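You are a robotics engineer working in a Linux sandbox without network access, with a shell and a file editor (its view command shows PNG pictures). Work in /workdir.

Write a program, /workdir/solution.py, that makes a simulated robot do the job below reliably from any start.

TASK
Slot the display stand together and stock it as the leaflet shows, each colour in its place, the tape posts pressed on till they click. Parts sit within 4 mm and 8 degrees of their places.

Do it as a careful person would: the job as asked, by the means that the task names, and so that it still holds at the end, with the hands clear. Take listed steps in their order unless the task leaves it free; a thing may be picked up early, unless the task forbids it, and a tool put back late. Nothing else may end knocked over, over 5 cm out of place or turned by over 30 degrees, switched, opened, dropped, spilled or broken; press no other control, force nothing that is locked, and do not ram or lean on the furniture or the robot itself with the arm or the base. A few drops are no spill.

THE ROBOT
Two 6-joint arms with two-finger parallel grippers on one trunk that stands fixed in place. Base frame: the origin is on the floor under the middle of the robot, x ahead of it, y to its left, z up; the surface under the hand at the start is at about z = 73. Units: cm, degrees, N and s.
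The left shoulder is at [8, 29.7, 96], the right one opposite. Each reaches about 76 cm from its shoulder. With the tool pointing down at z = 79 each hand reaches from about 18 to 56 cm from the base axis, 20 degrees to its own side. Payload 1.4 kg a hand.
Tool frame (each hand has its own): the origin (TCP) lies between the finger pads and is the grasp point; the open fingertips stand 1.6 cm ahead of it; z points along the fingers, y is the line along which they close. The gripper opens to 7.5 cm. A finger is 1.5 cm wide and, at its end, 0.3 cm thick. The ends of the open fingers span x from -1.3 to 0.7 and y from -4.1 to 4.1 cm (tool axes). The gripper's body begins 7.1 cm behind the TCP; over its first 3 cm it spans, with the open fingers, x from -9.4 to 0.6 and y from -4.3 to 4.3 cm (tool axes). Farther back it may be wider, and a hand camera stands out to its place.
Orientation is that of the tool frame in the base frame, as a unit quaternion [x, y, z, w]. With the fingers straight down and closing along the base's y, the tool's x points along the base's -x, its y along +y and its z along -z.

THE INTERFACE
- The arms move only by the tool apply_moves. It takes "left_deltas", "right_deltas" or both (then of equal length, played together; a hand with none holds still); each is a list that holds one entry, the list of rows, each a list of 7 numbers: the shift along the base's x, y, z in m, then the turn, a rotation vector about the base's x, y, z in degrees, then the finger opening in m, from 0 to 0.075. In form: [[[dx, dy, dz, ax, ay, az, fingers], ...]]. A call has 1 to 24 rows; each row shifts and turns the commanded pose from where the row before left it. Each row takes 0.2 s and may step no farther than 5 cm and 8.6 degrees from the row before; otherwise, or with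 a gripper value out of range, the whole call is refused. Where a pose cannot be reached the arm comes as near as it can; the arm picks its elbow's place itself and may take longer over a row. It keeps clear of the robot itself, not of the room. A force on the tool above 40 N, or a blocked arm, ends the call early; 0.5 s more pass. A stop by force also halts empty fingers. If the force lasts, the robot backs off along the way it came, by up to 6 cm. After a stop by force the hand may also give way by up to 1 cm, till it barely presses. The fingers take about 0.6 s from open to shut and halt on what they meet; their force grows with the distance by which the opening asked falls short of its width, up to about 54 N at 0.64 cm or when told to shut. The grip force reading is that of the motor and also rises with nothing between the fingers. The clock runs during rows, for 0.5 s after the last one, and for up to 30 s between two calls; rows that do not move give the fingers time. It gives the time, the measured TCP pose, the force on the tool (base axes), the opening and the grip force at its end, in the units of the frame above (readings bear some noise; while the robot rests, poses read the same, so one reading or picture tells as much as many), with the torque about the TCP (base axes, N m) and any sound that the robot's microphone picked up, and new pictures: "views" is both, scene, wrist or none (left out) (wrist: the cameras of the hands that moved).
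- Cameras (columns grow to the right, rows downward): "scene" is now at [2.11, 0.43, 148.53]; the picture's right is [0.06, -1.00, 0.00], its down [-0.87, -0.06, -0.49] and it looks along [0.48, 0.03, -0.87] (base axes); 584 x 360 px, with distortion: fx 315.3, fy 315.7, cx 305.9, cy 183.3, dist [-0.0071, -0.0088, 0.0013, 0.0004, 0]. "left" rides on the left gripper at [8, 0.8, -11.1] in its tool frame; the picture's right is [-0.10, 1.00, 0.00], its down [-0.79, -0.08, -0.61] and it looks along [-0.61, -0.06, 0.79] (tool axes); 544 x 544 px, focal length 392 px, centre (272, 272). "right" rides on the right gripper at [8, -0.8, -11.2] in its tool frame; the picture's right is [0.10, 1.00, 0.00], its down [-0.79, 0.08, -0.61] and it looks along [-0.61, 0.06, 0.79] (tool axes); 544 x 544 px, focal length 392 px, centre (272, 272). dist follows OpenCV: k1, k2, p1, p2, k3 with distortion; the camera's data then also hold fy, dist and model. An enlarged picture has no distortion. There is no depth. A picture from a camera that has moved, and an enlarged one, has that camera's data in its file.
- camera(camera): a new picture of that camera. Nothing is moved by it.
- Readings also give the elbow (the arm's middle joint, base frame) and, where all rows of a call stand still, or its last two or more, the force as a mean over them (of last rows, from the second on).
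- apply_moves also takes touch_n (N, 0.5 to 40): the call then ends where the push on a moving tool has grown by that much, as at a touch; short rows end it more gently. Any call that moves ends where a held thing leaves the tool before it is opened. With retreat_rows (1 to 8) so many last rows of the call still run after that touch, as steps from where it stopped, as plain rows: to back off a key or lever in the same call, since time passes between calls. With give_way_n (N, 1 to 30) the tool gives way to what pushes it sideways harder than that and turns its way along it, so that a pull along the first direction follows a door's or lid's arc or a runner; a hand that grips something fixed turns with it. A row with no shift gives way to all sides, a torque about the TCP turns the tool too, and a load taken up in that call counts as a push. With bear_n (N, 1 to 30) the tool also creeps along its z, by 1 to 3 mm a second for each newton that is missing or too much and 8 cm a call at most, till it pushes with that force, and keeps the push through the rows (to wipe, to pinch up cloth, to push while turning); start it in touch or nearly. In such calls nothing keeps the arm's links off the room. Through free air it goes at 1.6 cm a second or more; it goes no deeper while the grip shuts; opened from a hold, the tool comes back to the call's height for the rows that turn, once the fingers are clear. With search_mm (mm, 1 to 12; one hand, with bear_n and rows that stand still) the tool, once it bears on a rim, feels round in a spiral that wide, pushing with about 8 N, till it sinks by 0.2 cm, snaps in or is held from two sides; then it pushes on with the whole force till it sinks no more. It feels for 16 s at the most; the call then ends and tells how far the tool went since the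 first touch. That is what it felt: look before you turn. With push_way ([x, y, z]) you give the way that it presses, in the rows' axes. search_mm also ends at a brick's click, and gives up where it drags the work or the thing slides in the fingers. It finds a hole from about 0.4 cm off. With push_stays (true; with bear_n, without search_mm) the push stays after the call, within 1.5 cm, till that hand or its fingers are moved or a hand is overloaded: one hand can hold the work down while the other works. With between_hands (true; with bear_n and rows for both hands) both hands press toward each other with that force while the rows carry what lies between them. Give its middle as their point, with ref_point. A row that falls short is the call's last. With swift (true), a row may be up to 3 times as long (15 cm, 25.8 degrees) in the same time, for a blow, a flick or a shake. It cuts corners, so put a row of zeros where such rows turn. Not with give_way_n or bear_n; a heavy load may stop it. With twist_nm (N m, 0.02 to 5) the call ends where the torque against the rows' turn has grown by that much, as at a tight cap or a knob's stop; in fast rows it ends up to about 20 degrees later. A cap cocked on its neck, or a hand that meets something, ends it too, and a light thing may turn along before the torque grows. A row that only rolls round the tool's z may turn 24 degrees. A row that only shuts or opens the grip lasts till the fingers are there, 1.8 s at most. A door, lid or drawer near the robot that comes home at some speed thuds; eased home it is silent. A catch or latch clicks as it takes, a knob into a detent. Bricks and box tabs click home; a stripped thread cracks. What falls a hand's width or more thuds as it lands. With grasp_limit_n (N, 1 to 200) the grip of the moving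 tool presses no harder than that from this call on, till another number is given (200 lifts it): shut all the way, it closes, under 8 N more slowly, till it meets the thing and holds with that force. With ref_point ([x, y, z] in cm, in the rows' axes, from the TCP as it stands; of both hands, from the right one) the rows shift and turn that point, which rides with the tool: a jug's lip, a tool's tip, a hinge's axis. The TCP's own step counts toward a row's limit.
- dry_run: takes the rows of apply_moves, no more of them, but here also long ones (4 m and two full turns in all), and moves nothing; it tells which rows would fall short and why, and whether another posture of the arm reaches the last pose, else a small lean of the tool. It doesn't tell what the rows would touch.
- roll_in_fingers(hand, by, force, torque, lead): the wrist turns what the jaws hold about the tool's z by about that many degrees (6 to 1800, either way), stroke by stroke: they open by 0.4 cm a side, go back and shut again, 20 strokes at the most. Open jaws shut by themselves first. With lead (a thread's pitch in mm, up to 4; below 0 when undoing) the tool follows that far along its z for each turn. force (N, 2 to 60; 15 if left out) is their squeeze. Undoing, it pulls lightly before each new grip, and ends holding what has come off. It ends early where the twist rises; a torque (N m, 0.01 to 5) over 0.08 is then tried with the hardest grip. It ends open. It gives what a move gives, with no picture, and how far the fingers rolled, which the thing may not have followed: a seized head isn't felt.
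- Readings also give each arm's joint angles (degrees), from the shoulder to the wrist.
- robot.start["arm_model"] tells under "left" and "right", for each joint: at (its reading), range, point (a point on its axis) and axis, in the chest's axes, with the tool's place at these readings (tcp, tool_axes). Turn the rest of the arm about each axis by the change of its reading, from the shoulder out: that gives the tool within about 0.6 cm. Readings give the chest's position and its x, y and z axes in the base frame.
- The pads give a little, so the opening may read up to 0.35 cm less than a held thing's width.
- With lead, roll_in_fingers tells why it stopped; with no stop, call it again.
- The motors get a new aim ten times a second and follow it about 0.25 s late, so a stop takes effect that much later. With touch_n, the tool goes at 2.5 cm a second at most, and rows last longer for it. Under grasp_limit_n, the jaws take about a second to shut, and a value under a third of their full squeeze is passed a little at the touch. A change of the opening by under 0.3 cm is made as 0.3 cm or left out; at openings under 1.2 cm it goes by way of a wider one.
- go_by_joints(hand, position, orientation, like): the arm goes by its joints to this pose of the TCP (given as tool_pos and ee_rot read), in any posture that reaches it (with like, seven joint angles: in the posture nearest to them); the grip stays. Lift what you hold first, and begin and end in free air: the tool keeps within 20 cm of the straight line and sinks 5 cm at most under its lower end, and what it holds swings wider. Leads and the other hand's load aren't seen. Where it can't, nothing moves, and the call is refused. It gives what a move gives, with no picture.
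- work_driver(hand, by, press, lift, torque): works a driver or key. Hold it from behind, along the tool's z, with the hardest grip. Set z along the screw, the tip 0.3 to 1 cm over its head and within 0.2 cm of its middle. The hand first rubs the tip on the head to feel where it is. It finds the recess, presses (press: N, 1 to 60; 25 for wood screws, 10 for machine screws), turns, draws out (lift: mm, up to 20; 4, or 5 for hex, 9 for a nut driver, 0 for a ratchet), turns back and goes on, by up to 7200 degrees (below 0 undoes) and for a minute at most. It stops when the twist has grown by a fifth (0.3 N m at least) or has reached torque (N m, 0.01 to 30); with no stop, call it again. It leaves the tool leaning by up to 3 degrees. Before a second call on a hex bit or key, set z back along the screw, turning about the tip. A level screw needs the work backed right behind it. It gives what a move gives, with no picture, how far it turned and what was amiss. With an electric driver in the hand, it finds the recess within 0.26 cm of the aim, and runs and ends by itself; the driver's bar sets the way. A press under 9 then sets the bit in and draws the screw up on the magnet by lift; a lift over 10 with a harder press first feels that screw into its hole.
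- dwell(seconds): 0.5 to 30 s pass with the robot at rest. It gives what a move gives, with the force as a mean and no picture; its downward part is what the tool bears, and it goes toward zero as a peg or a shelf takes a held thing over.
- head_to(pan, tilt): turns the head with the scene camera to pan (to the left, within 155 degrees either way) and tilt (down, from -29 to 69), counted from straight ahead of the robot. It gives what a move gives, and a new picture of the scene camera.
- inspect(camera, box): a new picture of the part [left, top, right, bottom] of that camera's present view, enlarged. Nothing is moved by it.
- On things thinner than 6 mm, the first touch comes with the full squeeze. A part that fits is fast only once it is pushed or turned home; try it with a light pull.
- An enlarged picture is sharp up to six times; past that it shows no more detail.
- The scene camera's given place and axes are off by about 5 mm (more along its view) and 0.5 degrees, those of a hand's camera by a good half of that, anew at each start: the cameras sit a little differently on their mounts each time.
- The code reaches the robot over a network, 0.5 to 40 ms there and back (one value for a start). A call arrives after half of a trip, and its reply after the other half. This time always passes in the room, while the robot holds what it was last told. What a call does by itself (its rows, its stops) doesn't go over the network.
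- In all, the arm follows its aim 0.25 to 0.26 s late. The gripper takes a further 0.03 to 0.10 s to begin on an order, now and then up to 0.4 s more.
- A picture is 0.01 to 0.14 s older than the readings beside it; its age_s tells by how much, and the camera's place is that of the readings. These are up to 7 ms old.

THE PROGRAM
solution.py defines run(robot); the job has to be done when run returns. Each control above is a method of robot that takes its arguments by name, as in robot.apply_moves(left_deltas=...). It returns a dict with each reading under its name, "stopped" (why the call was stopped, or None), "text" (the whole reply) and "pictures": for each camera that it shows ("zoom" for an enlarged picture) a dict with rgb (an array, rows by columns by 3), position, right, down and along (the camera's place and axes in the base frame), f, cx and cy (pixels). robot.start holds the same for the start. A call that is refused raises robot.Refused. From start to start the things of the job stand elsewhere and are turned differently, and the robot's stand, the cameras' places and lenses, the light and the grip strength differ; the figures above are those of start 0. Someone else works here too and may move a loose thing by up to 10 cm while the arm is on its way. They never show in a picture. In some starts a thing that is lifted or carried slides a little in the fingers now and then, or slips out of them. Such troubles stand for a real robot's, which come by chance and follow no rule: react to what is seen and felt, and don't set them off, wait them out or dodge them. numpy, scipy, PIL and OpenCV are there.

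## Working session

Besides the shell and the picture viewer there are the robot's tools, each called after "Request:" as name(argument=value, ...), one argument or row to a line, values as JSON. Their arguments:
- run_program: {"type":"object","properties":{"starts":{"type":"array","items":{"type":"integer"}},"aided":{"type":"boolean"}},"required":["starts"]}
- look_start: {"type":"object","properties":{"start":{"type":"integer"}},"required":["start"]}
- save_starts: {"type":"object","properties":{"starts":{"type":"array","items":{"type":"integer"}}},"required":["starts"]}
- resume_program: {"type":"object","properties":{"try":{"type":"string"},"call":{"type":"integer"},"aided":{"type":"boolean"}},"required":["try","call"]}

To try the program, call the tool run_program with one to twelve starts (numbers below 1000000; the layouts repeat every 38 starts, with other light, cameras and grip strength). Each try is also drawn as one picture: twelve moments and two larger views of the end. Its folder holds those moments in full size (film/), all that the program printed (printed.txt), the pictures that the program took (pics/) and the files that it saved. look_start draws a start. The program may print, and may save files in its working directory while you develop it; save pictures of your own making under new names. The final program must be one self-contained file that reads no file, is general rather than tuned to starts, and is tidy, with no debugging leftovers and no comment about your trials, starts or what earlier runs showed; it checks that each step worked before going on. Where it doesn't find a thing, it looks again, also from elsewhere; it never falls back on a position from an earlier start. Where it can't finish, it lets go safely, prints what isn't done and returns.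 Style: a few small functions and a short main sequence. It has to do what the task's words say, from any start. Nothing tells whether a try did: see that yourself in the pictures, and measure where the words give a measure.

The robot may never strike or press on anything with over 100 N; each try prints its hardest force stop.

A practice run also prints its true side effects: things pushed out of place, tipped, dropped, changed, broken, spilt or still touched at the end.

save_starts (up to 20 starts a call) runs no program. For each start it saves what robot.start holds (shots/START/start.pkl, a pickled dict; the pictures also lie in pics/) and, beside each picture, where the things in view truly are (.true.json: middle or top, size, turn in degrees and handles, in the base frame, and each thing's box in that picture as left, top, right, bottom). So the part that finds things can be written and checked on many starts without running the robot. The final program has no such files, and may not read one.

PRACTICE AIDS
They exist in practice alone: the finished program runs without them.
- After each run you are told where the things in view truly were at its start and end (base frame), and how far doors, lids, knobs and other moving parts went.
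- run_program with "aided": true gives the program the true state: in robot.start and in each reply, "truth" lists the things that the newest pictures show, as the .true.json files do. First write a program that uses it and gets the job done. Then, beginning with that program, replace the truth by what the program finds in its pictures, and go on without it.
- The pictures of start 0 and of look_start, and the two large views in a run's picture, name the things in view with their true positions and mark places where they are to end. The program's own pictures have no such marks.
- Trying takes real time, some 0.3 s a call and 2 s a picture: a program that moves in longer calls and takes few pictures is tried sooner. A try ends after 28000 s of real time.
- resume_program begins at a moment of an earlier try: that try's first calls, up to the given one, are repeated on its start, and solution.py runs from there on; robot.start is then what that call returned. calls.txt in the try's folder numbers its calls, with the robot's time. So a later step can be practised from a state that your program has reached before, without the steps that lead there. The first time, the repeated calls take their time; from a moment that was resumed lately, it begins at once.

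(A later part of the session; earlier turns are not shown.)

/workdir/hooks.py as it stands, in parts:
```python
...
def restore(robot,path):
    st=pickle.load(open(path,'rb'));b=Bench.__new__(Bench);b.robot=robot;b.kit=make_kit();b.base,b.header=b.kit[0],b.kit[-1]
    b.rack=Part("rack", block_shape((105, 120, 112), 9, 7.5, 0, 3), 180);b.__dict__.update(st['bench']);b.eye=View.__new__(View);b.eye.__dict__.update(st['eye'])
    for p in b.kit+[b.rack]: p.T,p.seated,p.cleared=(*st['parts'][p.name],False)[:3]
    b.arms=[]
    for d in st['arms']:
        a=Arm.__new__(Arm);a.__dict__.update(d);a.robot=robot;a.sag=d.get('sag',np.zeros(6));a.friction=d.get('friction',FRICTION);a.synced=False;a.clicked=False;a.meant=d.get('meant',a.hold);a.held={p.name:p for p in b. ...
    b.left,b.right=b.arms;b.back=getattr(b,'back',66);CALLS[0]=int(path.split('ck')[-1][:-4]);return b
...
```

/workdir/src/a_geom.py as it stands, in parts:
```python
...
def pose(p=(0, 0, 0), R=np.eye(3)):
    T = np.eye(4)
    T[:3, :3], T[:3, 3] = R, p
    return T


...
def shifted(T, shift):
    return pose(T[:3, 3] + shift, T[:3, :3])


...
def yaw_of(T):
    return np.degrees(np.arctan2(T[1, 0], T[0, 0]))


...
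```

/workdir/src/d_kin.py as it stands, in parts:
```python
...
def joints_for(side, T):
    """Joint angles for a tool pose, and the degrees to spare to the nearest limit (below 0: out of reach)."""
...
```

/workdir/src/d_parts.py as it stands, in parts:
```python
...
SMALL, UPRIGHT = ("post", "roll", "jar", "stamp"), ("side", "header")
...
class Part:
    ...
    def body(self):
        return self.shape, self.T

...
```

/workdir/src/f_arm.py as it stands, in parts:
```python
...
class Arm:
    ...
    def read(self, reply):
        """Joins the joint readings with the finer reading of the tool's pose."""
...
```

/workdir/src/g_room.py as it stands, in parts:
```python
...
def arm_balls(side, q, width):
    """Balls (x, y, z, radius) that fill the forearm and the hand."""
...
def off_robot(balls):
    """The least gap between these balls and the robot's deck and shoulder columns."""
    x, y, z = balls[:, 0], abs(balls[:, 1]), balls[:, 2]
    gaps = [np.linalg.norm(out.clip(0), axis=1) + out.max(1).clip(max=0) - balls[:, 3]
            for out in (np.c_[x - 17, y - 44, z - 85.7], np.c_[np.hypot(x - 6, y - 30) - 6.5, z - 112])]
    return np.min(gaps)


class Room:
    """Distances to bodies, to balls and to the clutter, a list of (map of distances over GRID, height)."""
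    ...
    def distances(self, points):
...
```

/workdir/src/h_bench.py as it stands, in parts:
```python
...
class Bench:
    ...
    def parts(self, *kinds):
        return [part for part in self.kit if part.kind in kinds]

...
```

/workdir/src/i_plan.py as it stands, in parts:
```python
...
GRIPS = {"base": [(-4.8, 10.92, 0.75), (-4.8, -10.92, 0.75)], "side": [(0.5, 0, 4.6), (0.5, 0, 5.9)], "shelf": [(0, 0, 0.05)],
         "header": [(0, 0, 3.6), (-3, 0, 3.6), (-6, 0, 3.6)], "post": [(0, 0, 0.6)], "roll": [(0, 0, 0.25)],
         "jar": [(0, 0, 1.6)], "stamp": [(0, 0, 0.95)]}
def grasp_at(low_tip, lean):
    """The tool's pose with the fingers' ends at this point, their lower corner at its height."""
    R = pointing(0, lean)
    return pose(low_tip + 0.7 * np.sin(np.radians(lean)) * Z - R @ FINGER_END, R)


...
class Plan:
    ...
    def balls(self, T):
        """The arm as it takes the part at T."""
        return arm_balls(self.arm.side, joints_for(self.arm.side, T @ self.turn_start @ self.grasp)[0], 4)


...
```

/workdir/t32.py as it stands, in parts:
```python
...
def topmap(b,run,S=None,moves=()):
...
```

```bash
cd /workdir; cat src/f_arm.py src/l_check.py src/d_parts.py
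```

```text
# ---------------------------------------------------------------- one arm, its hand and its camera

FINGER_END = np.array([-0.2, 0, 1.6])
RUN_UP = np.array([0.3, 0, -0.8, 0, 0, 0])  # the best way to come to rest: from above and from the front
FRICTION = np.array([0.35, 1.35, 0.8, 0.8, 0.85, 0.75])  # degrees by which a moving joint trails its command
PLAY = np.diag([0.13, 0.13, 0.13, 0.3, 0.3, 0.3]) ** 2  # what the learnt offsets leave unexplained


class Trouble(Exception):
    """A step went otherwise than planned and has to be begun again."""


def corners(low, high):
    return np.array([(x, y, z) for x in (low[0], high[0]) for y in (low[1], high[1]) for z in (low[2], high[2])], float)


def hand_hulls(width):
    """Convex pieces of the gripper, in tool axes."""
    cuts = [corners((back, 0, z), (0.6, thick, z)) for back, thick, z in
            ((-0.95, 0.33, 1.62), (-3.3, 0.8, -1.2), (-6.3, 2.7, -4.4), (-9.4, 2.7, -7))]
    fingers = [(np.r_[a, b] + Y * width / 2) * [1, s, 1] for a, b in zip(cuts, cuts[1:]) for s in (-1, 1)]
    return fingers + [corners((-9.4, -6, -9), (0.7, 6, -6.6))]


class Arm:
    """Steers by joint angles, since friction and give act joint by joint, and learns how far the readings are off."""

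    def __init__(self, robot, side):
        self.robot, self.side, self.name = robot, side, "left" if side > 0 else "right"
        self.sag, self.friction = np.zeros(6), FRICTION.copy()
        self.offsets, self.local = np.zeros(15), np.eye(4)
        self.unsure = np.diag([0.7, 0.7, 0.7, 1.2, 1.2, 1.2, 0.2, 0.2, 0.2, 0.5, 0.5, 0.5, 0.6, 0.6, 0.3]) ** 2
        self.opening, self.gain, self.wrench, self.held, self.hold = 7.5, 1.0, np.zeros(6), None, None
        self.clicked, self.meant = False, None
        self.read(robot.start)
        self.aim, self.synced = self.q, False
        self.mount = inv(chain(side, self.q)[0]) @ View(robot.start["pictures"][self.name]).T

    def read(self, reply):
        """Joins the joint readings with the finer reading of the tool's pose."""
        q = np.delete(reply[self.name + "_joint angles"], 2)
        T = pose(reply[self.name + "_tool_pos"], Rotation.from_quat(reply[self.name + "_ee_rot"]).as_matrix())
        weight = np.array([60, 60, 60, 14, 14, 14.0])
        J = jacobian(self.side, q) * weight[:, None]
        self.q = q + np.linalg.solve(J.T @ J + 200 * np.eye(6), J.T @ (gap(chain(self.side, q)[0], T) * weight))
        self.width = reply[self.name + "_grip_width"]
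        self.clicked |= any(line.startswith("heard") and ("snap" in line or "click" in line) for line in reply["text"].split("\n"))

    def effect(self, q):
        """How the offsets (of the joints, the tool and the shoulder) move the tool."""
        return np.c_[jacobian(self.side, q), np.kron(np.eye(2), chain(self.side, q)[0][:3, :3]), np.eye(6)[:, :3]]

    def hand(self, q=None):
        """Where the tool truly is, as far as is known."""
        q = self.q if q is None else q
        T = chain(self.side, q)[0]
        return twist(self.effect(q) @ self.offsets, T[:3, 3]) @ T @ self.local

    def load(self):
        """What the hand holds, as a list of bodies."""
        return [(self.held.shape, self.hand() @ self.hold)] if self.held else []

    def clamped(self, hold):
        """The nearest hold that the pads allow: against the one that was meant, the part can only slide between them."""
        return twist(gap(np.eye(4), hold @ inv(self.meant)) * [1, 0, 1, 0, 1, 0], np.zeros(3)) @ self.meant

    def joints(self, T):
        q, spare = joints_for(self.side, T)
        for _ in range(2):
            q, spare = joints_for(self.side, T @ inv(self.hand(q)) @ chain(self.side, q)[0])
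        if spare < -12:
            raise Trouble("out of reach")
        return q.clip(LOWEST, HIGHEST)

    def bend(self, q, wrench=np.zeros(6)):
        """How far the command must lead the joints to carry the load and to bring this force (N) and torque (N cm) to bear."""
        load = np.r_[0, 0, self.held.weight if self.held else 0, 0, 0, 0]
        return np.degrees(jacobian(self.side, q).T @ ((wrench + load) * np.repeat([np.degrees(1), 1], 3)) / 100 / STIFFNESS)

    def lead(self, ways):
        """How far the command must lead joints that turn these ways (-1 to 1)."""
        return self.sag + ways * self.friction

    def aims(self, path, bends):
        """Commands that lead along a path of joint angles, ahead of it by the joints' friction."""
        path = np.r_[[self.q], path]
        ways = np.r_[path[1:2] - path[:1], np.diff(path, axis=0)] * (len(path) - 1)
        aims = (path + self.lead(np.sign(ways) * (abs(ways) > 0.1)) + bends).clip(LOWEST, HIGHEST)
        return np.r_[aims, aims[-1:]]

    def rows(self, aims):
        poses = [chain(self.side, q)[0] for q in np.r_[[self.aim], aims]]
        self.aim = aims[-1]
        return [[*(gap(A, B) * [0.01, 0.01, 0.01, 1, 1, 1]), self.opening / 100] for A, B in zip(poses, poses[1:])]

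    def play(self, aims):
        """Sends joint commands, with as many rows between them as the limits of a row ask for."""
        dense = []
        for a, b in zip(np.r_[[self.aim], aims], aims):
            step = gap(chain(self.side, a)[0], chain(self.side, b)[0])
            count = int(max(np.linalg.norm(step[:3]) / 4, np.linalg.norm(step[3:]) / 7.5)) + 1
            dense += list(np.linspace(a, b, count + 1)[1:])
        for first in range(0, len(dense), 24):
            try:
                reply = self.robot.apply_moves(**{self.name + "_deltas": [self.rows(dense[first:first + 24])]})
                self.read(reply)
                stop = reply["stopped"] or self.name + " hand out of reach" in reply["text"] and "out of reach"
            except self.robot.Refused as refusal:
                stop = str(refusal)
            if stop:
                self.aim, self.synced = self.q, False
                raise Trouble(stop)

    def follow(self, path, learn=True):
        """Goes along a path through free air, and learns the friction from where it ends."""
        start, self.wrench = self.q, np.zeros(6)
        way = path[-1] - (path[-2] if len(path) > 1 else start)
        self.play(self.aims(path, [self.bend(q) for q in np.r_[[start], path]]))
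        ways = np.sign(way) * (abs(way) * len(path) > 0.1) * learn
        most = np.where((self.q - start) * ways > 0.25, 0.7, 0.2) * abs(ways)
        missing = (0.6 * (path[-1] - self.q)).clip(-most, most)
        self.sag = self.sag + 0.6 * missing
        self.friction = (self.friction + 0.4 * missing * ways).clip(0.65 * FRICTION, 1.35 * FRICTION)

    def push(self, T, forces=(), rows=4, sway=()):
        """Works in touch: goes toward T, ever ready to sink, and brings forces to bear, each given with its point.

        Then come the further forces of sway, a list for each row.
        """
        down = np.linalg.solve(jacobian(self.side, self.q), np.r_[-Z, 0, 0, 0])
        lag = self.lead((down / 0.3).clip(-1, 1))
        goal, wrench = self.joints(T), self.wrench_of(forces)
        steps = list(zip(np.linspace(self.q, goal, rows + 1), np.linspace(self.wrench, wrench, rows + 1)))[1:]
        steps += [(goal, wrench + self.wrench_of(more)) for more in list(sway) + [()]]
        self.wrench = wrench
        self.play(np.clip([q + lag + self.bend(q, load) for q, load in steps], LOWEST, HIGHEST))

    def wrench_of(self, forces):
        return sum((np.r_[force, np.cross(point - self.hand()[:3, 3], force)] for point, force in forces), np.zeros(6))

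    def poise(self, T, point, scale, tries=16):
        """Comes to rest just over T, where a dip leads point (tool axes) to its place; scale weighs the miss.

        Each try is a run-up with all joints, so that friction is alike each time.
        """
        target, self.wrench = apply(T, point), np.zeros(6)
        way = self.dip_line(target)[0]
        goal = self.joints(shifted(T, -0.45 * way))
        J = jacobian(self.side, goal)
        ways = np.array(min(itertools.product((-1, 1), (1,), *[(-1, 1)] * 4),
                            key=lambda ways: np.linalg.norm((J @ ways - RUN_UP) * [1, 1, 0.5, 0.1, 0.1, 0.1])))
        for count in range(tries):
            aims = [goal - ways + self.lead(-ways)] * 2 + list(np.linspace(goal - ways, goal, 5) + self.lead(ways))
            self.play(np.clip(aims + aims[-1:] + self.bend(goal), LOWEST, HIGHEST))
            self.sag = self.sag + (goal - self.q).clip(-0.8, 0.8) / min(count + 1.2, 3)
            miss = apply(self.hand(), point) - target
            if np.linalg.norm((miss + miss[2] * way) @ scale) < 1 + count / 8:
                break

    def dip_line(self, place):
        """How a place on the hand moves, and how far the shoulder turns, for each cm that the shoulder alone lowers it."""
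        _, joints, axes = chain(self.side, self.q)
        way = np.cross(axes[1], place - joints[1])
        return way / -way[2], np.degrees(1 / -way[2])

    def dip(self, T, point, depth):
        """Lowers point (tool axes) to depth under its place at T, with the shoulder alone, which keeps it on a known line."""
        aims = np.tile((self.aim + self.q + self.sag + self.bend(self.q)) / 2, (5, 1))
        for count in range(3):
            place = apply(self.hand(), point)
            height = place[2] - apply(T, point)[2]
            if height > 0.08 or not count:
                aims[:, 1] = self.aim[1] + np.array([0, 1, 2, 3, 3]) / 3 * (height + depth) * self.dip_line(place)[1]
                self.play(aims.clip(LOWEST, HIGHEST))

    def line(self, T, step):
        start = self.hand()
        way = gap(start, T)
        count = int(max(np.linalg.norm(way[:3]) / step, np.linalg.norm(way[3:]) / (3 * step))) + 1
        return np.array([self.joints(twist(way * (k + 1) / count, start[:3, 3]) @ start) for k in range(count)])

    def go(self, T, step=0.8, learn=True):
        """Moves the tool straight to T, by step (cm) in each row."""
        self.follow(self.line(T, step), learn)

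    def reach(self, T, within=0.2):
        """Goes to T and makes up for what friction has left of the way."""
        for count in range(7):
            self.go(T)
            if np.linalg.norm(gap(self.hand(), T) * [1, 1, 0.7, 0.1, 0.1, 0.1]) < within * (1 + count / 4):
                return
        raise Trouble("the hand is held up")

    def jump(self, T):
        """Sets the commanded pose outright, since it isn't known at the start or after a stop."""
        with contextlib.suppress(self.robot.Refused):
            q, turned = joints_for(self.side, T)[0], Rotation.from_matrix(T[:3, :3]).as_quat()
            self.read(self.robot.go_by_joints(hand=self.name, position=T[:3, 3], orientation=turned, like=np.insert(q, 2, 0)))
            self.aim, self.sag, self.synced = q, np.zeros(6), True

    def grip(self, opening):
        self.opening = opening
        self.play(np.array([self.aim] * 3))

    def home(self):
        return pose([15, 54 * self.side, 98], pointing(70 * self.side, 10))

    def view(self, focus=None):
        """A picture of the hand camera with the gripper masked; enlarged round the points of focus."""
        T = self.hand()
        if focus is None:
            view = View(self.robot.camera(camera=self.name)["pictures"][self.name], self.gain)
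        else:
            view = View(self.robot.inspect(camera=self.name, box=self.box_round(focus))["pictures"]["zoom"], self.gain)
        view.T = T @ self.mount
        self.mask(view)
        return view

    def mask(self, view):
        for hull in hand_hulls(self.width + 0.15 * bool(self.held)):
            view.cover(apply(self.hand(), hull), int(view.f / 130))

    def box_round(self, points):
        local = apply(inv(self.hand() @ self.mount), points)
        pixels = (272 + 392 * local[:, :2] / local[:, 2:].clip(2)).clip(0, 544)
        half = np.clip(np.ptp(pixels, axis=0).max() / 2 + 32, 60, 272)
        middle = ((pixels.min(0) + pixels.max(0)) / 2).clip(half, 544 - half)
        return [int(v) for v in (*(middle - half), *(middle + half))]

    def doubt(self, slack=0.0):
        """How far the hand may be from where the readings put it, against things known to within slack (cm)."""
        A = self.effect(self.q)
        return 1.3 * np.linalg.cholesky(A @ self.unsure @ A.T + PLAY + np.diag(slack * np.repeat([1, 2], 3)) ** 2)

    def sight(self, views, bodies):
        """Tells from things whose places are known where the hand truly is, and learns the offsets from it."""
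        T, A = self.hand(), self.effect(self.q)
        play, match = locate(views, bodies, T[:3, 3], self.doubt())
        if match < 0.7:
            play, match = max((play, match), locate(views, bodies, T[:3, 3], self.doubt(0.6)), key=lambda found: found[1])
        if match < 0.45:
            return False
        true, self.local = inv(play.motion()) @ T, np.eye(4)
        gain = self.unsure @ A.T @ np.linalg.inv(A @ self.unsure @ A.T + PLAY + play.spread)
        self.offsets = self.offsets + gain @ gap(self.hand(), true)
        self.unsure = self.unsure - gain @ A @ self.unsure + 0.02 ** 2 * np.eye(15)
        self.local = inv(self.hand()) @ true
        for view in views:
            view.T = true @ self.mount
        return True

    def find_fingertips(self):
        """Sets the camera's place on the hand right by the open fingertips. Needs a plain background."""
        tips = np.array([(0.5, s * (self.width / 2 + 0.2), 1.55) for s in (-1, 1)])
        view, rays = self.view(apply(self.hand(), tips)), []
        view.T = self.mount
        for tip in tips:
            pixels = view.pixels(tip) + np.dstack(np.meshgrid(*[np.arange(-25, 25, 0.25) * view.f / 392] * 2))
            light = view.sample(view.rgb.max(2), pixels)
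            dark = np.percentile(light[-40:], 8)
            finger = (light < dark + 0.4 * (np.median(light[:40]) - dark)).astype(np.uint8)
            labels = cv2.connectedComponents(cv2.morphologyEx(finger, cv2.MORPH_OPEN, np.ones((5, 5))))[1]
            row, column = np.nonzero(labels == np.bincount(labels[-1], labels[-1] > 0).argmax())
            end = pixels[row, column][row <= row.min() + 8].mean(0)
            rays.append(self.mount[:3, :3] @ unit(np.r_[(end - view.centre) / view.f, 1]))
        reach, miss = np.linalg.lstsq(np.c_[-rays[0], rays[1]], tips[1] - tips[0], rcond=None)[:2]
        place = tips.mean(0) - (reach[:, None] * rays).mean(0)
        if miss[0] > 0.12 ** 2 or np.linalg.norm(place - self.mount[:3, 3]) > 1.1:
            return False
        self.mount = pose(place, self.mount[:3, :3])
        return True
# ---------------------------------------------------------------- looking round between the steps

def refit_stand(bench, views):
    """Follows the stand, which may have slid, with all that it carries."""
    best = 0.45, None
    for shift, turn in ((0.7, 3), (0.7, 3), (2, 6), (4, 10)):
        stand = stand_in_play(bench)
        whole = Play(bench.base.T[:3, 3], resting_doubt(bench.base, shift, turn))
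        joints = [plays[0] for part, (_, _, plays) in stand.items() if part.kind in ("side", "shelf")]
        fit = Fit([(view, view.T, []) for view in views], [(shape, T, plays + [whole]) for shape, T, plays in stand.values()],
                  [whole, *joints], bench.bodies(stand))
        if fit.match() > best[0]:
            best = fit.match(), {part: moved(T, plays + [whole]) for part, (_, T, plays) in stand.items()}
        if best[0] > 0.7:
            break
        for part in stand:
            part.T = bench.base.T @ part.seat
    for part in best[1] or ():
        part.T = best[1][part]
    for part in bench.parts("roll", "jar", "stamp", "header"):
        if part.seated:
            part.T = bench.base.T @ part.seat
    return bool(best[1])


def refit_loose(bench, views, part, known=True):
    """Follows a part; its T becomes None if it doesn't show, unless it is known to lie where it can't be seen."""
    sigma = doubt([0.3, 0.3, 0], [1, 0, 1]) if part.kind in UPRIGHT else resting_doubt(part, 0.4, 4)
    sigma = doubt([0.08, 0.2, 0.3], [1, 0.5, 0.3]) if part is bench.header and part.seated else sigma
    if not known or sum(len(visible_edges(view, [part.body()], bench.bodies([part]))) for view in views) >= 15:
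        play, match = locate(views, [part.body()], part.T[:3, 3], sigma, bench.bodies([part]))
        part.T = play.motion() @ part.T if match > 0.5 else None


def check_stock(bench, views):
    """Sees whether all that was put on the stand still sits in its place, and whether a lost part has dropped into its own."""
    for part in bench.parts("roll", "jar", "stamp", "header"):
        host, known = mates(bench, part)[0][1], part.seated
        if known or part.T is None and host.seated:
            seat = part.T = host.T @ inv(host.seat) @ part.seat
            part.seated = True
            refit_loose(bench, views, part, known)
            part.seated = part.T is not None and np.linalg.norm(gap(seat, part.T)[:2]) < 0.45


def look_round(bench):
    """Parks the hands, looks whether everything is where it is thought to be, and finds again what isn't."""
    for arm in bench.arms:
        bench.park(arm)
    views = bench.photograph(np.concatenate([outline(part, part.T) for part in bench.placed()]), 3)
    if not refit_stand(bench, views):
        raise Trouble("can't make out the stand")
    for part in bench.placed():
        if not part.seated and part is not bench.rack:
            refit_loose(bench, views, part)
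    check_stock(bench, views)
    if bench.lost():
        views = bench.whole_table()
        bench.find_lost(views)
        bench.map_clutter(views)


def search(bench):
    """Looks for lost parts from elsewhere, with the hand cameras."""
    for arm, y, x in itertools.product(bench.arms, (10, 32), (40, 58)):
        if bench.lost() and not arm.held:
            with contextlib.suppress(Trouble):
                bench.park(bench.other(arm))
                bench.travel(arm, watching_pose(bench, arm, np.array([x, y * arm.side, TABLE]), 0))
                views = [arm.view()]
                arm.sight(views, bench.bodies())
                bench.find_lost(views)
    for arm in bench.arms:
        bench.park(arm)
    bench.map_clutter(bench.whole_table())
# ---------------------------------------------------------------- the kit (cm; each part's origin is the middle of its underside)

TABLE = 73.0
MAT = np.array([90, 120, 95.0])  # all colours are given for a light in which the table's mat shows like this
WOOD = (188, 152, 92)
SMALL, UPRIGHT = ("post", "roll", "jar", "stamp"), ("side", "header")
TABS, STEPS = (-5.97, -0.67, 4.63), (3.91, 7.41, 10.91)


def base_shape():
    shape = Shape(WOOD, 0.7)
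    shape.block(10, 12, 0, 1.8)
    for y in (-9.5, 9.5):
        shape.rim(square(0, y, 7.04, 0.34, 1.8), Z, hole=True)
    return shape


def side_shape():
    shape = Shape(WOOD, 0.6)
    outline = [(-8.5, 1.26), (-6.95, 1.26), (-6.95, 0.15), (-6.8, 0), (6.8, 0), (6.95, 0.15), (6.95, 1.26), (9.62, 1.26),
               (9.62, 19.9), (8.84, 19.9), (8.84, 17.9), (8.16, 17.9), (8.16, 19.9), (7.37, 19.9), (7.37, STEPS[2])]
    shape.boxes = [[(-6.95, -0.3, 0), (6.95, 0.3, 1.3)], [(7.37, -0.3, 1.3), (9.62, 0.3, 19.9)]]
    for x, z, front, below in zip(TABS[::-1], STEPS[::-1], (2.05, -3.25, -8.5), STEPS[1::-1] + (None,)):
        outline += [(x + 1, z), (x + 1, z + 0.85), (x + 0.85, z + 1), (x - 0.85, z + 1), (x - 1, z + 0.85), (x - 1, z),
                    (front, z)] + [(front, below)] * bool(below)
        shape.boxes += [[(front, -0.3, 1.3), (7.37, 0.3, z)], [(x - 0.9, -0.3, z), (x + 0.9, 0.3, z + 1)]]
    shape.plate([(x, 0.3, z) for x, z in outline], -0.6 * Y)
    return shape


def header_shape(colour):
    shape = Shape(colour, 0.6)
    half = [(9.15, 0), (9.15, 1.8), (9.85, 1.8), (9.85, 0), (11.5, 0), (11.5, 4.8), (11.27, 5.37), (10.7, 5.6)]
    shape.plate([(x, 0.3, z) for x, z in half + [(-x, z) for x, z in half[::-1]]], -0.6 * Y)
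    shape.boxes = [[(-11.5, -0.3, 1.8), (11.5, 0.3, 5.6)], [(-9.15, -0.3, 0), (9.15, 0.3, 1.8)],
                   [(9.85, -0.3, 0), (11.5, 0.3, 1.8)], [(-11.5, -0.3, 0), (-9.85, 0.3, 1.8)]]
    return shape


def shelf_shape(colour, squares=(), pockets=(), pegs=()):
    shape = Shape(colour, 0.5)
    shape.block(11.5, 2.5, 0, 1)
    for x in (-9.5, 9.5):
        shape.rim(square(x, 0, 0.34, 1.05, 1), Z, hole=True)
    for x in squares:
        shape.rim(square(x, 0, 1.56, 1.56, 1), Z, hole=True)
    for x in pockets:
        shape.lathe(x, [(2, 1), (1.46, 1), (1.46, 0.4)])
    for x in pegs:
        shape.lathe(x, [(0, 1), (0.3, 1), (0.3, 1.93), (0, 1.93)])
    return shape


def round_shape(colour, *profiles):
    shape = Shape(colour, 0.35)
    for profile in profiles:
        shape.lathe(0, profile)
    return shape


def block_shape(colour, half_x, half_y, low, high):
    shape = Shape(colour, 0.35 if half_x < 2 else 1.0)
    shape.block(half_x, half_y, low, high)
    return shape


POST = [[(0, 0), (1.38, 0), (1.38, 2.6), (1.18, 2.8), (0, 2.8)]]
ROLL = [[(1.55, 0), (2.1, 0), (2.1, 1.5), (1.55, 1.5), (1.55, 0)]]
JAR = [[(0, 0.03), (1.385, 0.03), (1.385, 2.8)], [(0, 2.8), (1.36, 2.8), (1.36, 3.73), (0, 3.73)]]


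class Part:
    """A piece of the kit: T is where it is, seat where it belongs on the base, period the turn that leaves it alike."""

    def __init__(self, name, shape, period, seat=(0, 0, 0), seat_yaw=0):
        self.name, self.kind, self.shape, self.period = name, name.split()[-1], shape, period
        self.seat, self.T = pose(seat, rot(Z, seat_yaw)), None
        self.seated, self.cleared, self.sought, self.tries, self.presses = False, False, False, 0, 0
        self.weight = {"side": 0.9, "shelf": 0.6, "header": 0.45}.get(self.kind, 0.1)
        self.low, self.high = shape.rows[:, 0].min(0), shape.rows[:, 0].max(0)
        self.width = 2.16 if name == "base" else 2 * self.high[1]  # between the fingers; the base is taken beside a slot

    def body(self):
        return self.shape, self.T

    def middle(self):
        return apply(self.T, (self.low + self.high) / 2)


def make_kit():
    """The parts in the order of the leaflet's steps."""
    thirds, quarters = (5.6, 0, -5.6), (6.6, 2.2, -2.2, -6.6)
    kit = [Part("base", base_shape(), 180)]
    kit += [Part(name + " side", side_shape(), 360, (0, y, 0.54)) for name, y in (("right", -9.5), ("left", 9.5))]
    kit += [Part("white shelf", shelf_shape((218, 226, 198), squares=thirds), 180, (TABS[0], 0, 4.45), 90),
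            Part("pink shelf", shelf_shape((212, 131, 144), pockets=quarters), 180, (TABS[1], 0, 7.95), 90),
            Part("yellow shelf", shelf_shape((212, 187, 48), pegs=thirds), 180, (TABS[2], 0, 11.45), 90)]
    for name, y in zip(("left", "middle", "right"), thirds):
        kit.append(Part(name + " post", round_shape(WOOD, *POST), 0, (TABS[2], y, 12.45)))
    for (name, colour), y in zip({"teal": (58, 143, 126), "pink": (200, 128, 138), "purple": (108, 78, 140)}.items(), thirds):
        kit.append(Part(name + " roll", round_shape(colour, *ROLL), 0, (TABS[2], y, 12.45)))
    for (name, colour), y in zip({"red": (194, 72, 60), "gold": (208, 181, 74), "green": (82, 153, 78),
                                  "blue": (62, 108, 165)}.items(), quarters):
        kit.append(Part(name + " jar", round_shape(colour, *JAR), 0, (TABS[1], y, 8.35)))
    for (name, colour), y in zip({"orange": (195, 125, 42), "black": (44, 48, 43), "teal": (52, 138, 120)}.items(), thirds):
        kit.append(Part(name + " stamp", block_shape(colour, 1.46, 1.46, 0.38, 2.33), 90, (TABS[0], y, 4.85)))
    return kit + [Part("header", header_shape((108, 70, 138)), 360, (8.5, 0, 16.64), -90)]
```

```bash
cd /workdir; cat t32.py t33.py t34.py hooks.py sol_chain.py build.py; cat src/d_kin.py
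```

```text
import os;os.makedirs('/tmp/w',exist_ok=True);os.chdir('/tmp/w')
exec(open('/workdir/hooks.py').read())
def topmap(b,run,S=None,moves=()):
    vs=[View(load(f),b.gain) for f in sorted(glob.glob(f'/workdir/runs/{run}/pics/*zoom.png'))[:6]]
    for v in vs: v.T=b.eye.T
    im=from_above(vs,TABLE).clip(0,255).astype(np.uint8)[::-1,::-1];k=2;im=cv2.resize(im,None,fx=k,fy=k)
    px=lambda p:tuple(int(v) for v in ((np.array(GRID.shape[:2])-1-(np.array(p)[:2]-GRID[0,0])/CELL)*k)[::-1])
    im[cv2.resize(b.clutter[0][0][::-1,::-1],im.shape[1::-1])<.1]//=2
    for p in b.placed():
        if p.kind in SMALL: cv2.circle(im,px(p.T[:3,3]),int(p.high[0]*4*k),(255,255,255),1);cv2.putText(im,p.name[:2]+p.kind[0],px(p.T[:3,3]+[2,-2,0]),0,.35,(255,255,255))
        else: cv2.polylines(im,[np.array([px(q) for q in apply(p.T,corners(p.low,p.high)[[0,2,6,4]])])],True,(255,255,255),1)
    if S is not None: cv2.polylines(im,[np.array([px(q) for q in apply(S,corners(b.base.low,b.base.high)[[0,2,6,4]])])],True,(255,0,0),1)
    for a,c in moves: cv2.arrowedLine(im,px(a),px(c),(255,255,0),1,tipLength=.1)
    for x in range(20,90,10): cv2.putText(im,str(x),px((x,52)),0,.35,(255,255,255))
    for y in range(-60,51,10): cv2.putText(im,str(y),px((13,y)),0,.35,(255,255,255))
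    return im
if __name__=='__main__':
    ims=[topmap(restore(None,f'/workdir/runs/{r}/ck{c}.pkl'),r) for r,c in(('050_start52',208),('050_start46',781))]
    Image.fromarray(np.vstack(ims)).save('/workdir/o.png')
__name__='x';exec(open('/workdir/t32.py').read())
lean=lambda p:round(np.degrees(np.arccos(-p.grasp[2,2])))
b=restore(None,'/workdir/runs/050_start52/ck208.pkl');site=pose((49.5,-6,73),rot(Z,5))
for p in b.kit[1:]:
    pl=plan_ahead(b,p,p.T,site);r=b.room([p]);p0=Plan(b.arms,p,p.T,p.T,r,r);r=Room([(o.shape,site@o.seat) for o in b.kit[:b.kit.index(p)]],b.clutter);p1=Plan(b.arms,p,site@p.seat,site@p.seat,r,r)
    print(p.name,p.T[:2,3],'ahead %.2f'%pl.worth,pl.arm.name,lean(pl),'pick only %.2f'%p0.worth,p0.arm.name,lean(p0),'seat only %.2f'%p1.worth,p1.arm.name,lean(p1))
b=restore(None,'/workdir/runs/050_start46/ck781.pkl');site=b.base.T
for p in b.kit[13:]:
    pl=plan_ahead(b,p,p.T,site);r=b.room([p]);p0=Plan(b.arms,p,p.T,p.T,r,r);p1=Plan(b.arms,p,site@p.seat,site@p.seat,r,r)
    print(p.name,p.T[:2,3],'ahead %.2f'%pl.worth,pl.arm.name,lean(pl),'pick only %.2f'%p0.worth,p0.arm.name,lean(p0),'seat only %.2f'%p1.worth,p1.arm.name,lean(p1))
__name__='x';exec(open('/workdir/t32.py').read())
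b=restore(None,'/workdir/runs/050_start52/ck208.pkl');s=b.kit[2]
def lim(T):
    q,sp=joints_for(1,T);j=np.argmin(np.minimum(q-LOWEST,HIGHEST-q));return f'{sp:4.0f}(J{j+1})'
for tip in GRIPS['side']:
  for lean in range(20,70,5):
    g=grasp_at(tip,lean);r=b.room([s]+b.parts(*SMALL))
    print(tip,lean,'start',lim(s.T@g),'%5.2f'%ease(b.left,s.T@g,3.5,2.1,r),'| -6:','%5.2f'%ease(b.left,shifted(s.T,-6*X)@g,3.5,2.1,r),*[f'{x},{y},{a}:'+lim(pose((x,y,73),rot(Z,a))@s.seat@g) for x,y,a in((49.5,-6,5),(46.5,-6,0),(43.5,-6,0),(46.5,-6,-5),(46.5,-6,10))])
for p in b.parts('side'): print(plan_ahead(b,p,p.T,pose((46.5,-6,73))).worth)
# development hooks: log + overlay pictures (never part of the final program)
exec(compile(open('/workdir/dev.py').read(),'dev','exec'))
import os,traceback
os.makedirs('fit',exist_ok=True)
TEXT=open('text.txt','w');LOGF=open('log.txt','w');NFIT=[0];T0=time.time();CALLS=[0];SAVE=[True];LAST={}
def log(*a): print(f'[{CALLS[0]} {time.time()-T0:.0f}s]',*a,file=LOGF,flush=True)
class Spy:
    def __init__(s,r): s.r=r;s.start=r.start;s.Refused=r.Refused
    def __getattr__(s,n):
        def f(**k):
            CALLS[0]+=1;r=getattr(s.r,n)(**k);LAST['r']=r
            print(CALLS[0],n,{a:(np.array(b).round(4).tolist() if 'deltas' in a else b) for a,b in k.items()},'\n',r['text'],file=TEXT,flush=True)
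            if r.get('truth'): LAST['truth']=r['truth']
            if r.get('stopped'): log('STOP',n,r['stopped'])
            for l in r['text'].split('\n'):
                if any(w in l for w in('sound','heard','click','thud')): log('SOUND',l)
            return r
        return f
_Fit=Fit
class Fit(_Fit):
    def __init__(s,views,bodies,plays,others=()):
        t=time.time();_Fit.__init__(s,views,bodies,plays,others);who=sys._getframe(1).f_code.co_name
        if who in('locate','lay_on'): who=sys._getframe(2).f_code.co_name
        if who in('find','refit_loose'): return
        NFIT[0]+=1;LAST['fit']=NFIT[0],s
        log(f'  fit{NFIT[0]} {who} {time.time()-t:.1f}s m={s.match():.2f} m0={s.match(0):.2f} n={len(s.hits)}',*[p.doubt@p.state for p in plays])
        if SAVE[0] and views:
            ims=[draw(v,[(a,moved(T,p)) for a,T,p in bodies],others) for v,_,_ in views]
            if who=='gauge': ims=[np.pad(i,((0,544-len(i)),(0,0),(0,0))) for i in ims]
            elif len(ims)>2: ims=sorted(ims,key=lambda i:-(i==(0,255,255)).all(2).sum())[:2]
            Image.fromarray(np.hstack(ims)).save(f'fit/{NFIT[0]:03d}.jpg',quality=88)
        if who=='gauge' and os.path.exists('/workdir/KEEP'):
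            j=sys._getframe(2).f_locals['self']
            pickle.dump(([{k:(x.clip(0,255).astype(np.uint8) if k=='rgb' else x) for k,x in v.__dict__.items() if k!='smooth'} for v,_,_ in views],j.part.name,moved(*bodies[0][1:]),{p.name:p.T for p in j.bench.placed()}),open(f'fit/{NFIT[0]:03d}.pkl','wb'))
def safe(f,*a,**k):
    try: return f(*a,**k)
    except Exception as e: return f'hook error {e!r}'
def traced(owner,name,show=lambda *a,**k:''):
    f=getattr(owner,name) if not isinstance(owner,dict) else owner[name]
    def g(*a,**k):
        log('>',name,*[getattr(x,'name','') for x in a if hasattr(x,'name')])
        try: r=f(*a,**k)
        except Trouble as e: log('!',name,'Trouble',e);raise
        t=safe(show,r,*a,**k)
        if t!='': log('<',name,t)
        return r
    if isinstance(owner,dict): owner[name]=g
    else: setattr(owner,name,g)
traced(Arm,'find_fingertips',lambda r,a:(r,a.mount[:3,3]))
_route=route
def route(arm,start,goal,room):
    t=time.time();w=_route(arm,start,goal,room);log('  route',arm.name,[chain(arm.side,q)[0][:3,3].round(0).tolist() for q in w or ()],f'{time.time()-t:.1f}s');return w
def showg(r,j):
    P=j.arm.hand()@j.arm.hold;return f"#{LAST['fit'][0]} m{LAST['fit'][1].match():.2f} {r.round(2).tolist()} rot {gap(j.bench.base.T@j.part.seat,P)[3:].round(1)} slid {gap(np.eye(4),j.arm.hold@inv(j.arm.meant))[[0,2,4]].round(1)} "+' '.join(f"{h.name}{gap(j.bench.base.T@h.seat,h.T)[[2,3,4]].round(1)}" for h in set(j.hosts) if h.kind!='base')
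def quiet(owner,name,show):
    f=getattr(owner,name)
    def g(*a,**k):
        n=CALLS[0];r=f(*a,**k);log('<',name,CALLS[0]-n,safe(show,r,*a,**k));return r
    setattr(owner,name,g)
quiet(Joining,'gauge',showg)
quiet(Joining,'aim',lambda r,j,*a:(j.places()-j.targets()).round(2).tolist())
quiet(Joining,'bear_down',lambda r,j,e,f:f'F={f:.1f} '+str((j.places()-j.targets()).round(2).tolist()))
quiet(Arm,'reach',lambda r,a,T,*w:gap(a.hand(),T).round(2))
for n in('search','press_home','fit_in','set_aside','draw_base','pinch_base','back_off','mount'): traced(globals(),n)
traced(globals(),'pick',lambda r,b,p,pl,*a:f'{pl.arm.name} worth {pl.worth:.2f} lean {np.degrees(np.arccos(-pl.grasp[2,2])):.0f} width {pl.arm.width}')
traced(globals(),'choose_track',lambda r,b:f'{r[0][:2,3]}->{r[-1][:2,3]} {yaw_of(r[-1]):.0f}')
_look_round=look_round
def look_round(b):
    old={p:p.T for p in b.kit};was=[p for p in b.kit if p.seated];t=time.time()
    try: _look_round(b)
    except Trouble as e: log('! look_round',e);raise
    safe(lambda:None);checkpoint(b);log('look',f'{time.time()-t:.0f}s',safe(changes,b,old,was))
def changes(b,old,was):
    ch=[f'{p.name} '+('found '+str(p.T[:3,3]) if old[p] is None else str(gap(old[p],p.T)[[0,1,5]].round(1))) for p in b.kit if p.T is not None and not b.holder(p) and (p is b.base or not p.seated) and (old[p] is None or np.linalg.norm(gap(old[p],p.T)[:2])>.25)]
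    ch+=[f'OFF {p.name} {g.round(1)}' for p in b.parts('side','shelf') if p.seated for g in [gap(b.base.T@p.seat,p.T)] if abs(g*[1,.3,1,.04,.2,.2]).max()>.2];ch+=[f'LOST {p.name}' for p in b.kit if p.T is None]+[f'UNSEATED {p.name}' for p in was if not p.seated]+[f'stock {max([np.linalg.norm(gap(mates(b,p)[0][1].T@inv(mates(b,p)[0][1].seat)@p.seat,p.T)[:2]) for p in b.kit[9:] if p.seated],default=0):.2f}'];return ' '.join(ch)
def checkpoint(b):
    st=dict(parts={p.name:(p.T,p.seated,p.cleared) for p in b.kit+[b.rack]},arms=[{k:(v.name if k=='held' and v else v) for k,v in a.__dict__.items() if k!='robot'} for a in b.arms],
            bench={k:v for k,v in b.__dict__.items() if k not in('robot','kit','base','header','rack','left','right','arms','eye')},eye=b.eye.__dict__)
    pickle.dump(st,open(f'ck{CALLS[0]}.pkl','wb'))
def restore(robot,path):
    st=pickle.load(open(path,'rb'));b=Bench.__new__(Bench);b.robot=robot;b.kit=make_kit();b.base,b.header=b.kit[0],b.kit[-1]
    b.rack=Part("rack", block_shape((105, 120, 112), 9, 7.5, 0, 3), 180);b.__dict__.update(st['bench']);b.eye=View.__new__(View);b.eye.__dict__.update(st['eye'])
    for p in b.kit+[b.rack]: p.T,p.seated,p.cleared=(*st['parts'][p.name],False)[:3]
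    b.arms=[]
    for d in st['arms']:
        a=Arm.__new__(Arm);a.__dict__.update(d);a.robot=robot;a.sag=d.get('sag',np.zeros(6));a.friction=d.get('friction',FRICTION);a.synced=False;a.clicked=False;a.meant=d.get('meant',a.hold);a.held={p.name:p for p in b.kit}.get(a.held);b.arms.append(a)
    b.left,b.right=b.arms;b.back=getattr(b,'back',66);CALLS[0]=int(path.split('ck')[-1][:-4]);return b
_go=Arm.go
def go_(a,T,step=0.8,learn=True):
    _go(a,T,step,learn)
    if step==0.1: log('< aim nudge',gap(T,a.hand()).round(2),'w',a.width)
Arm.go=go_
exec(compile(open('/workdir/hooks.py').read(),'hooks','exec'))
_run=run
def run(robot):
    try: run2(robot)
    except Exception as e:
        log('! mount CRASH',repr(e));print(traceback.format_exc());raise SystemExit(repr(e)) from None
def run2(robot):
    if os.path.exists('/workdir/PATCH'): exec(open('/workdir/PATCH').read(),globals())
    if not os.path.exists('/workdir/RESUME'): return _run(Spy(robot))
    q=np.r_[np.delete(robot.start['left_joint angles'],2),np.delete(robot.start['right_joint angles'],2)]
    path=min(open('/workdir/RESUME').read().split(),key=lambda p:abs(np.concatenate([a['q'] for a in pickle.load(open(p,'rb'))['arms']])-q).sum())
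    log('resume',path);b=restore(Spy(robot),path)
    if os.path.exists('/workdir/DO'): return exec(open('/workdir/DO').read(),globals(),dict(b=b))
    if not b.kit[1].seated: make_room(b)
    n=int(open('/workdir/STOP').read()) if os.path.exists('/workdir/STOP') else 99
    for part in b.kit[n+1:]: part.sought,part.T=True,None
    if n<99: b.lost=lambda:[p for p in b.kit[:n+1] if p.T is None]
    assemble(b)
import glob,sys,re
def source(): return '\n\n'.join(open(f).read() for f in sorted(glob.glob('/workdir/src/*.py')))
if __name__=='__main__':
    s=source()
    if 'dev' in sys.argv:
        d=open('/workdir/dev.py').read();h=open('/workdir/hooks.py').read();c=open('/workdir/sol_chain.py').read()
        s+='\nimport json,glob,pickle,time,sys\nfrom PIL import Image\nnp.set_printoptions(precision=2,suppress=True,linewidth=190)\n'+d[d.index('def draw'):d.index('def rect')]
        s+='\n'.join(h.split('\n')[2:])+'\n'.join(c.split('\n')[1:])
    open('/workdir/solution.py','w').write(s)
# ---------------------------------------------------------------- the arm's kinematics

LOWEST = np.array([-146, -86, 4, -86.5, 4, -116.5])
HIGHEST = np.array([171, 116, 156, 86.5, 176, 116.5])
STIFFNESS = np.array([80, 80, 80, 10, 10, 10.0])  # N m per radian
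WRIST_TO_TCP = np.array([4.4, 0, 16.63])


def turn(index, degrees):
    """The rotation about base axis number index."""
    c, s, R = np.cos(np.radians(degrees)), np.sin(np.radians(degrees)), np.eye(3)
    a, b = (index + 1) % 3, (index + 2) % 3
    R[a, a], R[a, b], R[b, a], R[b, b] = c, -s, s, c
    return R


def chain(side, q):
    """Tool pose, and a point on and the axis of each joint. side is 1 for the left arm, -1 for the right."""
    p, R, points, axes = np.array([6, 30.0 * side, 96]), np.eye(3), [], []
    links = ((2, 0, 0), (0, 0, 26.4), (-6, 0, 24.5), (0, 0, 7.4), (0, 0, 0), (0, 0, 0))
    for angle, index, sign, link in zip(q, (2, 1, 1, 1, 0, 1), (-side, 1, 1, 1, -side, 1), links):
        points.append(p)
        axes.append(sign * R[:, index])
        R = R @ turn(index, sign * angle)
        p = p + R @ link
    R = R @ turn(0, 90 * side)
    return pose(p + R @ WRIST_TO_TCP, R), np.array(points), np.array(axes)


def jacobian(side, q):
    """Shift (cm) and turn (degrees) of the tool for a degree of each joint."""
    T, points, axes = chain(side, q)
    return np.c_[np.radians(np.cross(axes, T[:3, 3] - points)), axes].T


def joints_for(side, T):
    """Joint angles for a tool pose, and the degrees to spare to the nearest limit (below 0: out of reach)."""
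    wrist = apply(T, -WRIST_TO_TCP) - [6, 30 * side, 96]
    yaw = np.degrees(np.arctan2(wrist[1], wrist[0]))
    M = turn(2, -yaw) @ T[:3, :3] @ turn(0, -90 * side)
    pitch = np.arctan2(-side * M[0, 1], -side * M[2, 1]) % (2 * np.pi)
    out, up = np.hypot(*wrist[:2]) - 2 - 7.4 * np.sin(pitch), wrist[2] - 7.4 * np.cos(pitch)
    upper, fore = 26.4, np.hypot(6, 24.5)
    stretch = (out ** 2 + up ** 2 - upper ** 2 - fore ** 2) / (2 * upper * fore)
    bend = np.arccos(np.clip(stretch, -1, 1))
    shoulder = np.arctan2(out, up) - np.arctan2(fore * np.sin(bend), upper + fore * np.cos(bend))
    elbow = bend + np.arctan2(6, 24.5)
    q = np.r_[-side * yaw, np.degrees([shoulder, elbow, pitch - shoulder - elbow, np.arccos(np.clip(M[1, 1], -1, 1)),
                                       np.arctan2(-side * M[1, 0], side * M[1, 2])])]
    return q, min((q - LOWEST).min(), (HIGHEST - q).min(), np.degrees(bend) - 22 - 100 * max(0, stretch - 1))


def pointing(azimuth, lean):
    """Fingers down, then leant outward by lean toward azimuth; they close along a level line."""
    return turn(2, azimuth) @ turn(1, -lean) @ np.diag([-1.0, 1, -1])
```

```bash
cd /workdir; cat > t35.py <<'EOF'
__name__='x';exec(open('/workdir/t32.py').read())
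b=restore(None,'/workdir/runs/050_start52/ck208.pkl');site=pose((46.5,-6,73))
print('base',b.base.T[:3,3],yaw_of(b.base.T),'rack',b.rack.T[:3,3],yaw_of(b.rack.T))
for p in b.kit[1:6]+[b.header]: print(p.name,p.T[:3,3],yaw_of(p.T))
for s in b.parts('side'):
  n=b.kit.index(s)
  named=[(o.name+'@seat',(o.shape,site@o.seat)) for o in b.kit[:n]]+[(o.name,o.body()) for o in b.kit[n+1:]+[b.rack] if o.T is not None and o.kind not in SMALL]
  for arm in b.arms:
   for lean in (25,35,45,55,65):
    g=grasp_at(GRIPS['side'][1],lean);out=[]
    for T in (s.T,site@s.seat):
        q,sp=joints_for(arm.side,T@g);sp2=joints_for(arm.side,shifted(T@g,3.5*Z))[1];balls=arm_balls(arm.side,q,2.1)
        c=[((Room([bd],[]).distances(balls[:,:3])-balls[:,3]).min(),nm) for nm,bd in named]+[(off_robot(balls[:-6]),'robot'),((Room([b.base.body()],b.clutter).distances(balls[:,:3])-balls[:,3]).min(),'clutter')]
        out.append(f'sp {sp:4.0f}/{sp2:4.0f} cl {min(c)[0]:5.2f} {min(c)[1]:18s}')
    print(s.name,arm.name,lean,*out)
Image.fromarray(topmap(b,'050_start52',site)).save('/workdir/o.png')
EOF
python3 t35.py
```

```text
base [61.22 -3.4  73.  ] 6.654552066095949 rack [70.1 20.7 73. ] -0.9204393767891665
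right side [69.65 20.71 73.6 ] -0.8481125458946936
left side [69.74 25.72 73.6 ] -0.8133955093692844
white shelf [ 62.65 -31.86  73.  ] 0.7880279201596639
pink shelf [ 59.53 -42.56  73.  ] 6.59991375222238
yellow shelf [ 61.43 -23.16  73.  ] 2.9377433874560643
header [69.6  15.71 73.6 ] -0.9131755801676654
right side left 25 sp  -62/ -68 cl  2.47 left side          sp  -52/ -58 cl  1.93 clutter           
right side left 35 sp  -26/ -31 cl  2.48 left side          sp  -29/ -34 cl  0.03 clutter           
right side left 45 sp   21/  18 cl  2.44 left side          sp    8/   3 cl -2.42 clutter           
right side left 55 sp   39/  38 cl  2.49 left side          sp   25/  23 cl -2.60 clutter           
right side left 65 sp   51/  51 cl  2.26 left side          sp   34/  34 cl -2.60 clutter           
right side right 25 sp -243/-248 cl  0.86 clutter            sp   51/  54 cl  2.55 clutter           
right side right 35 sp -205/-210 cl  1.45 clutter            sp   38/  41 cl  0.17 clutter           
right side right 45 sp -172/-176 cl  3.15 clutter            sp   27/  30 cl -2.42 clutter           
right side right 55 sp -142/-145 cl  2.96 header             sp   18/  20 cl -2.60 clutter           
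right side right 65 sp -118/-119 cl  1.58 header             sp   11/  12 cl -2.60 clutter           
left side left 25 sp  -58/ -63 cl  2.83 rack               sp   49/  46 cl  2.55 clutter           
left side left 35 sp  -22/ -27 cl  3.52 rack               sp   58/  59 cl  0.17 clutter           
left side left 45 sp   24/  21 cl  3.52 rack               sp   47/  49 cl -2.42 clutter           
left side left 55 sp   42/  40 cl  3.52 rack               sp   38/  39 cl -2.60 clutter           
left side left 65 sp   53/  53 cl  3.50 rack               sp   31/  31 cl -2.60 clutter           
left side right 25 sp -282/-288 cl -0.36 clutter            sp   30/  25 cl  2.55 clutter           
left side right 35 sp -245/-250 cl -0.32 clutter            sp   45/  42 cl  0.17 clutter           
left side right 45 sp -210/-214 cl  1.15 clutter            sp   55/  54 cl -2.42 clutter           
left side right 55 sp -180/-183 cl  1.34 header             sp   47/  47 cl -2.60 clutter           
left side right 65 sp -155/-156 cl  0.32 header             sp   40/  40 cl -2.60 clutter           
```

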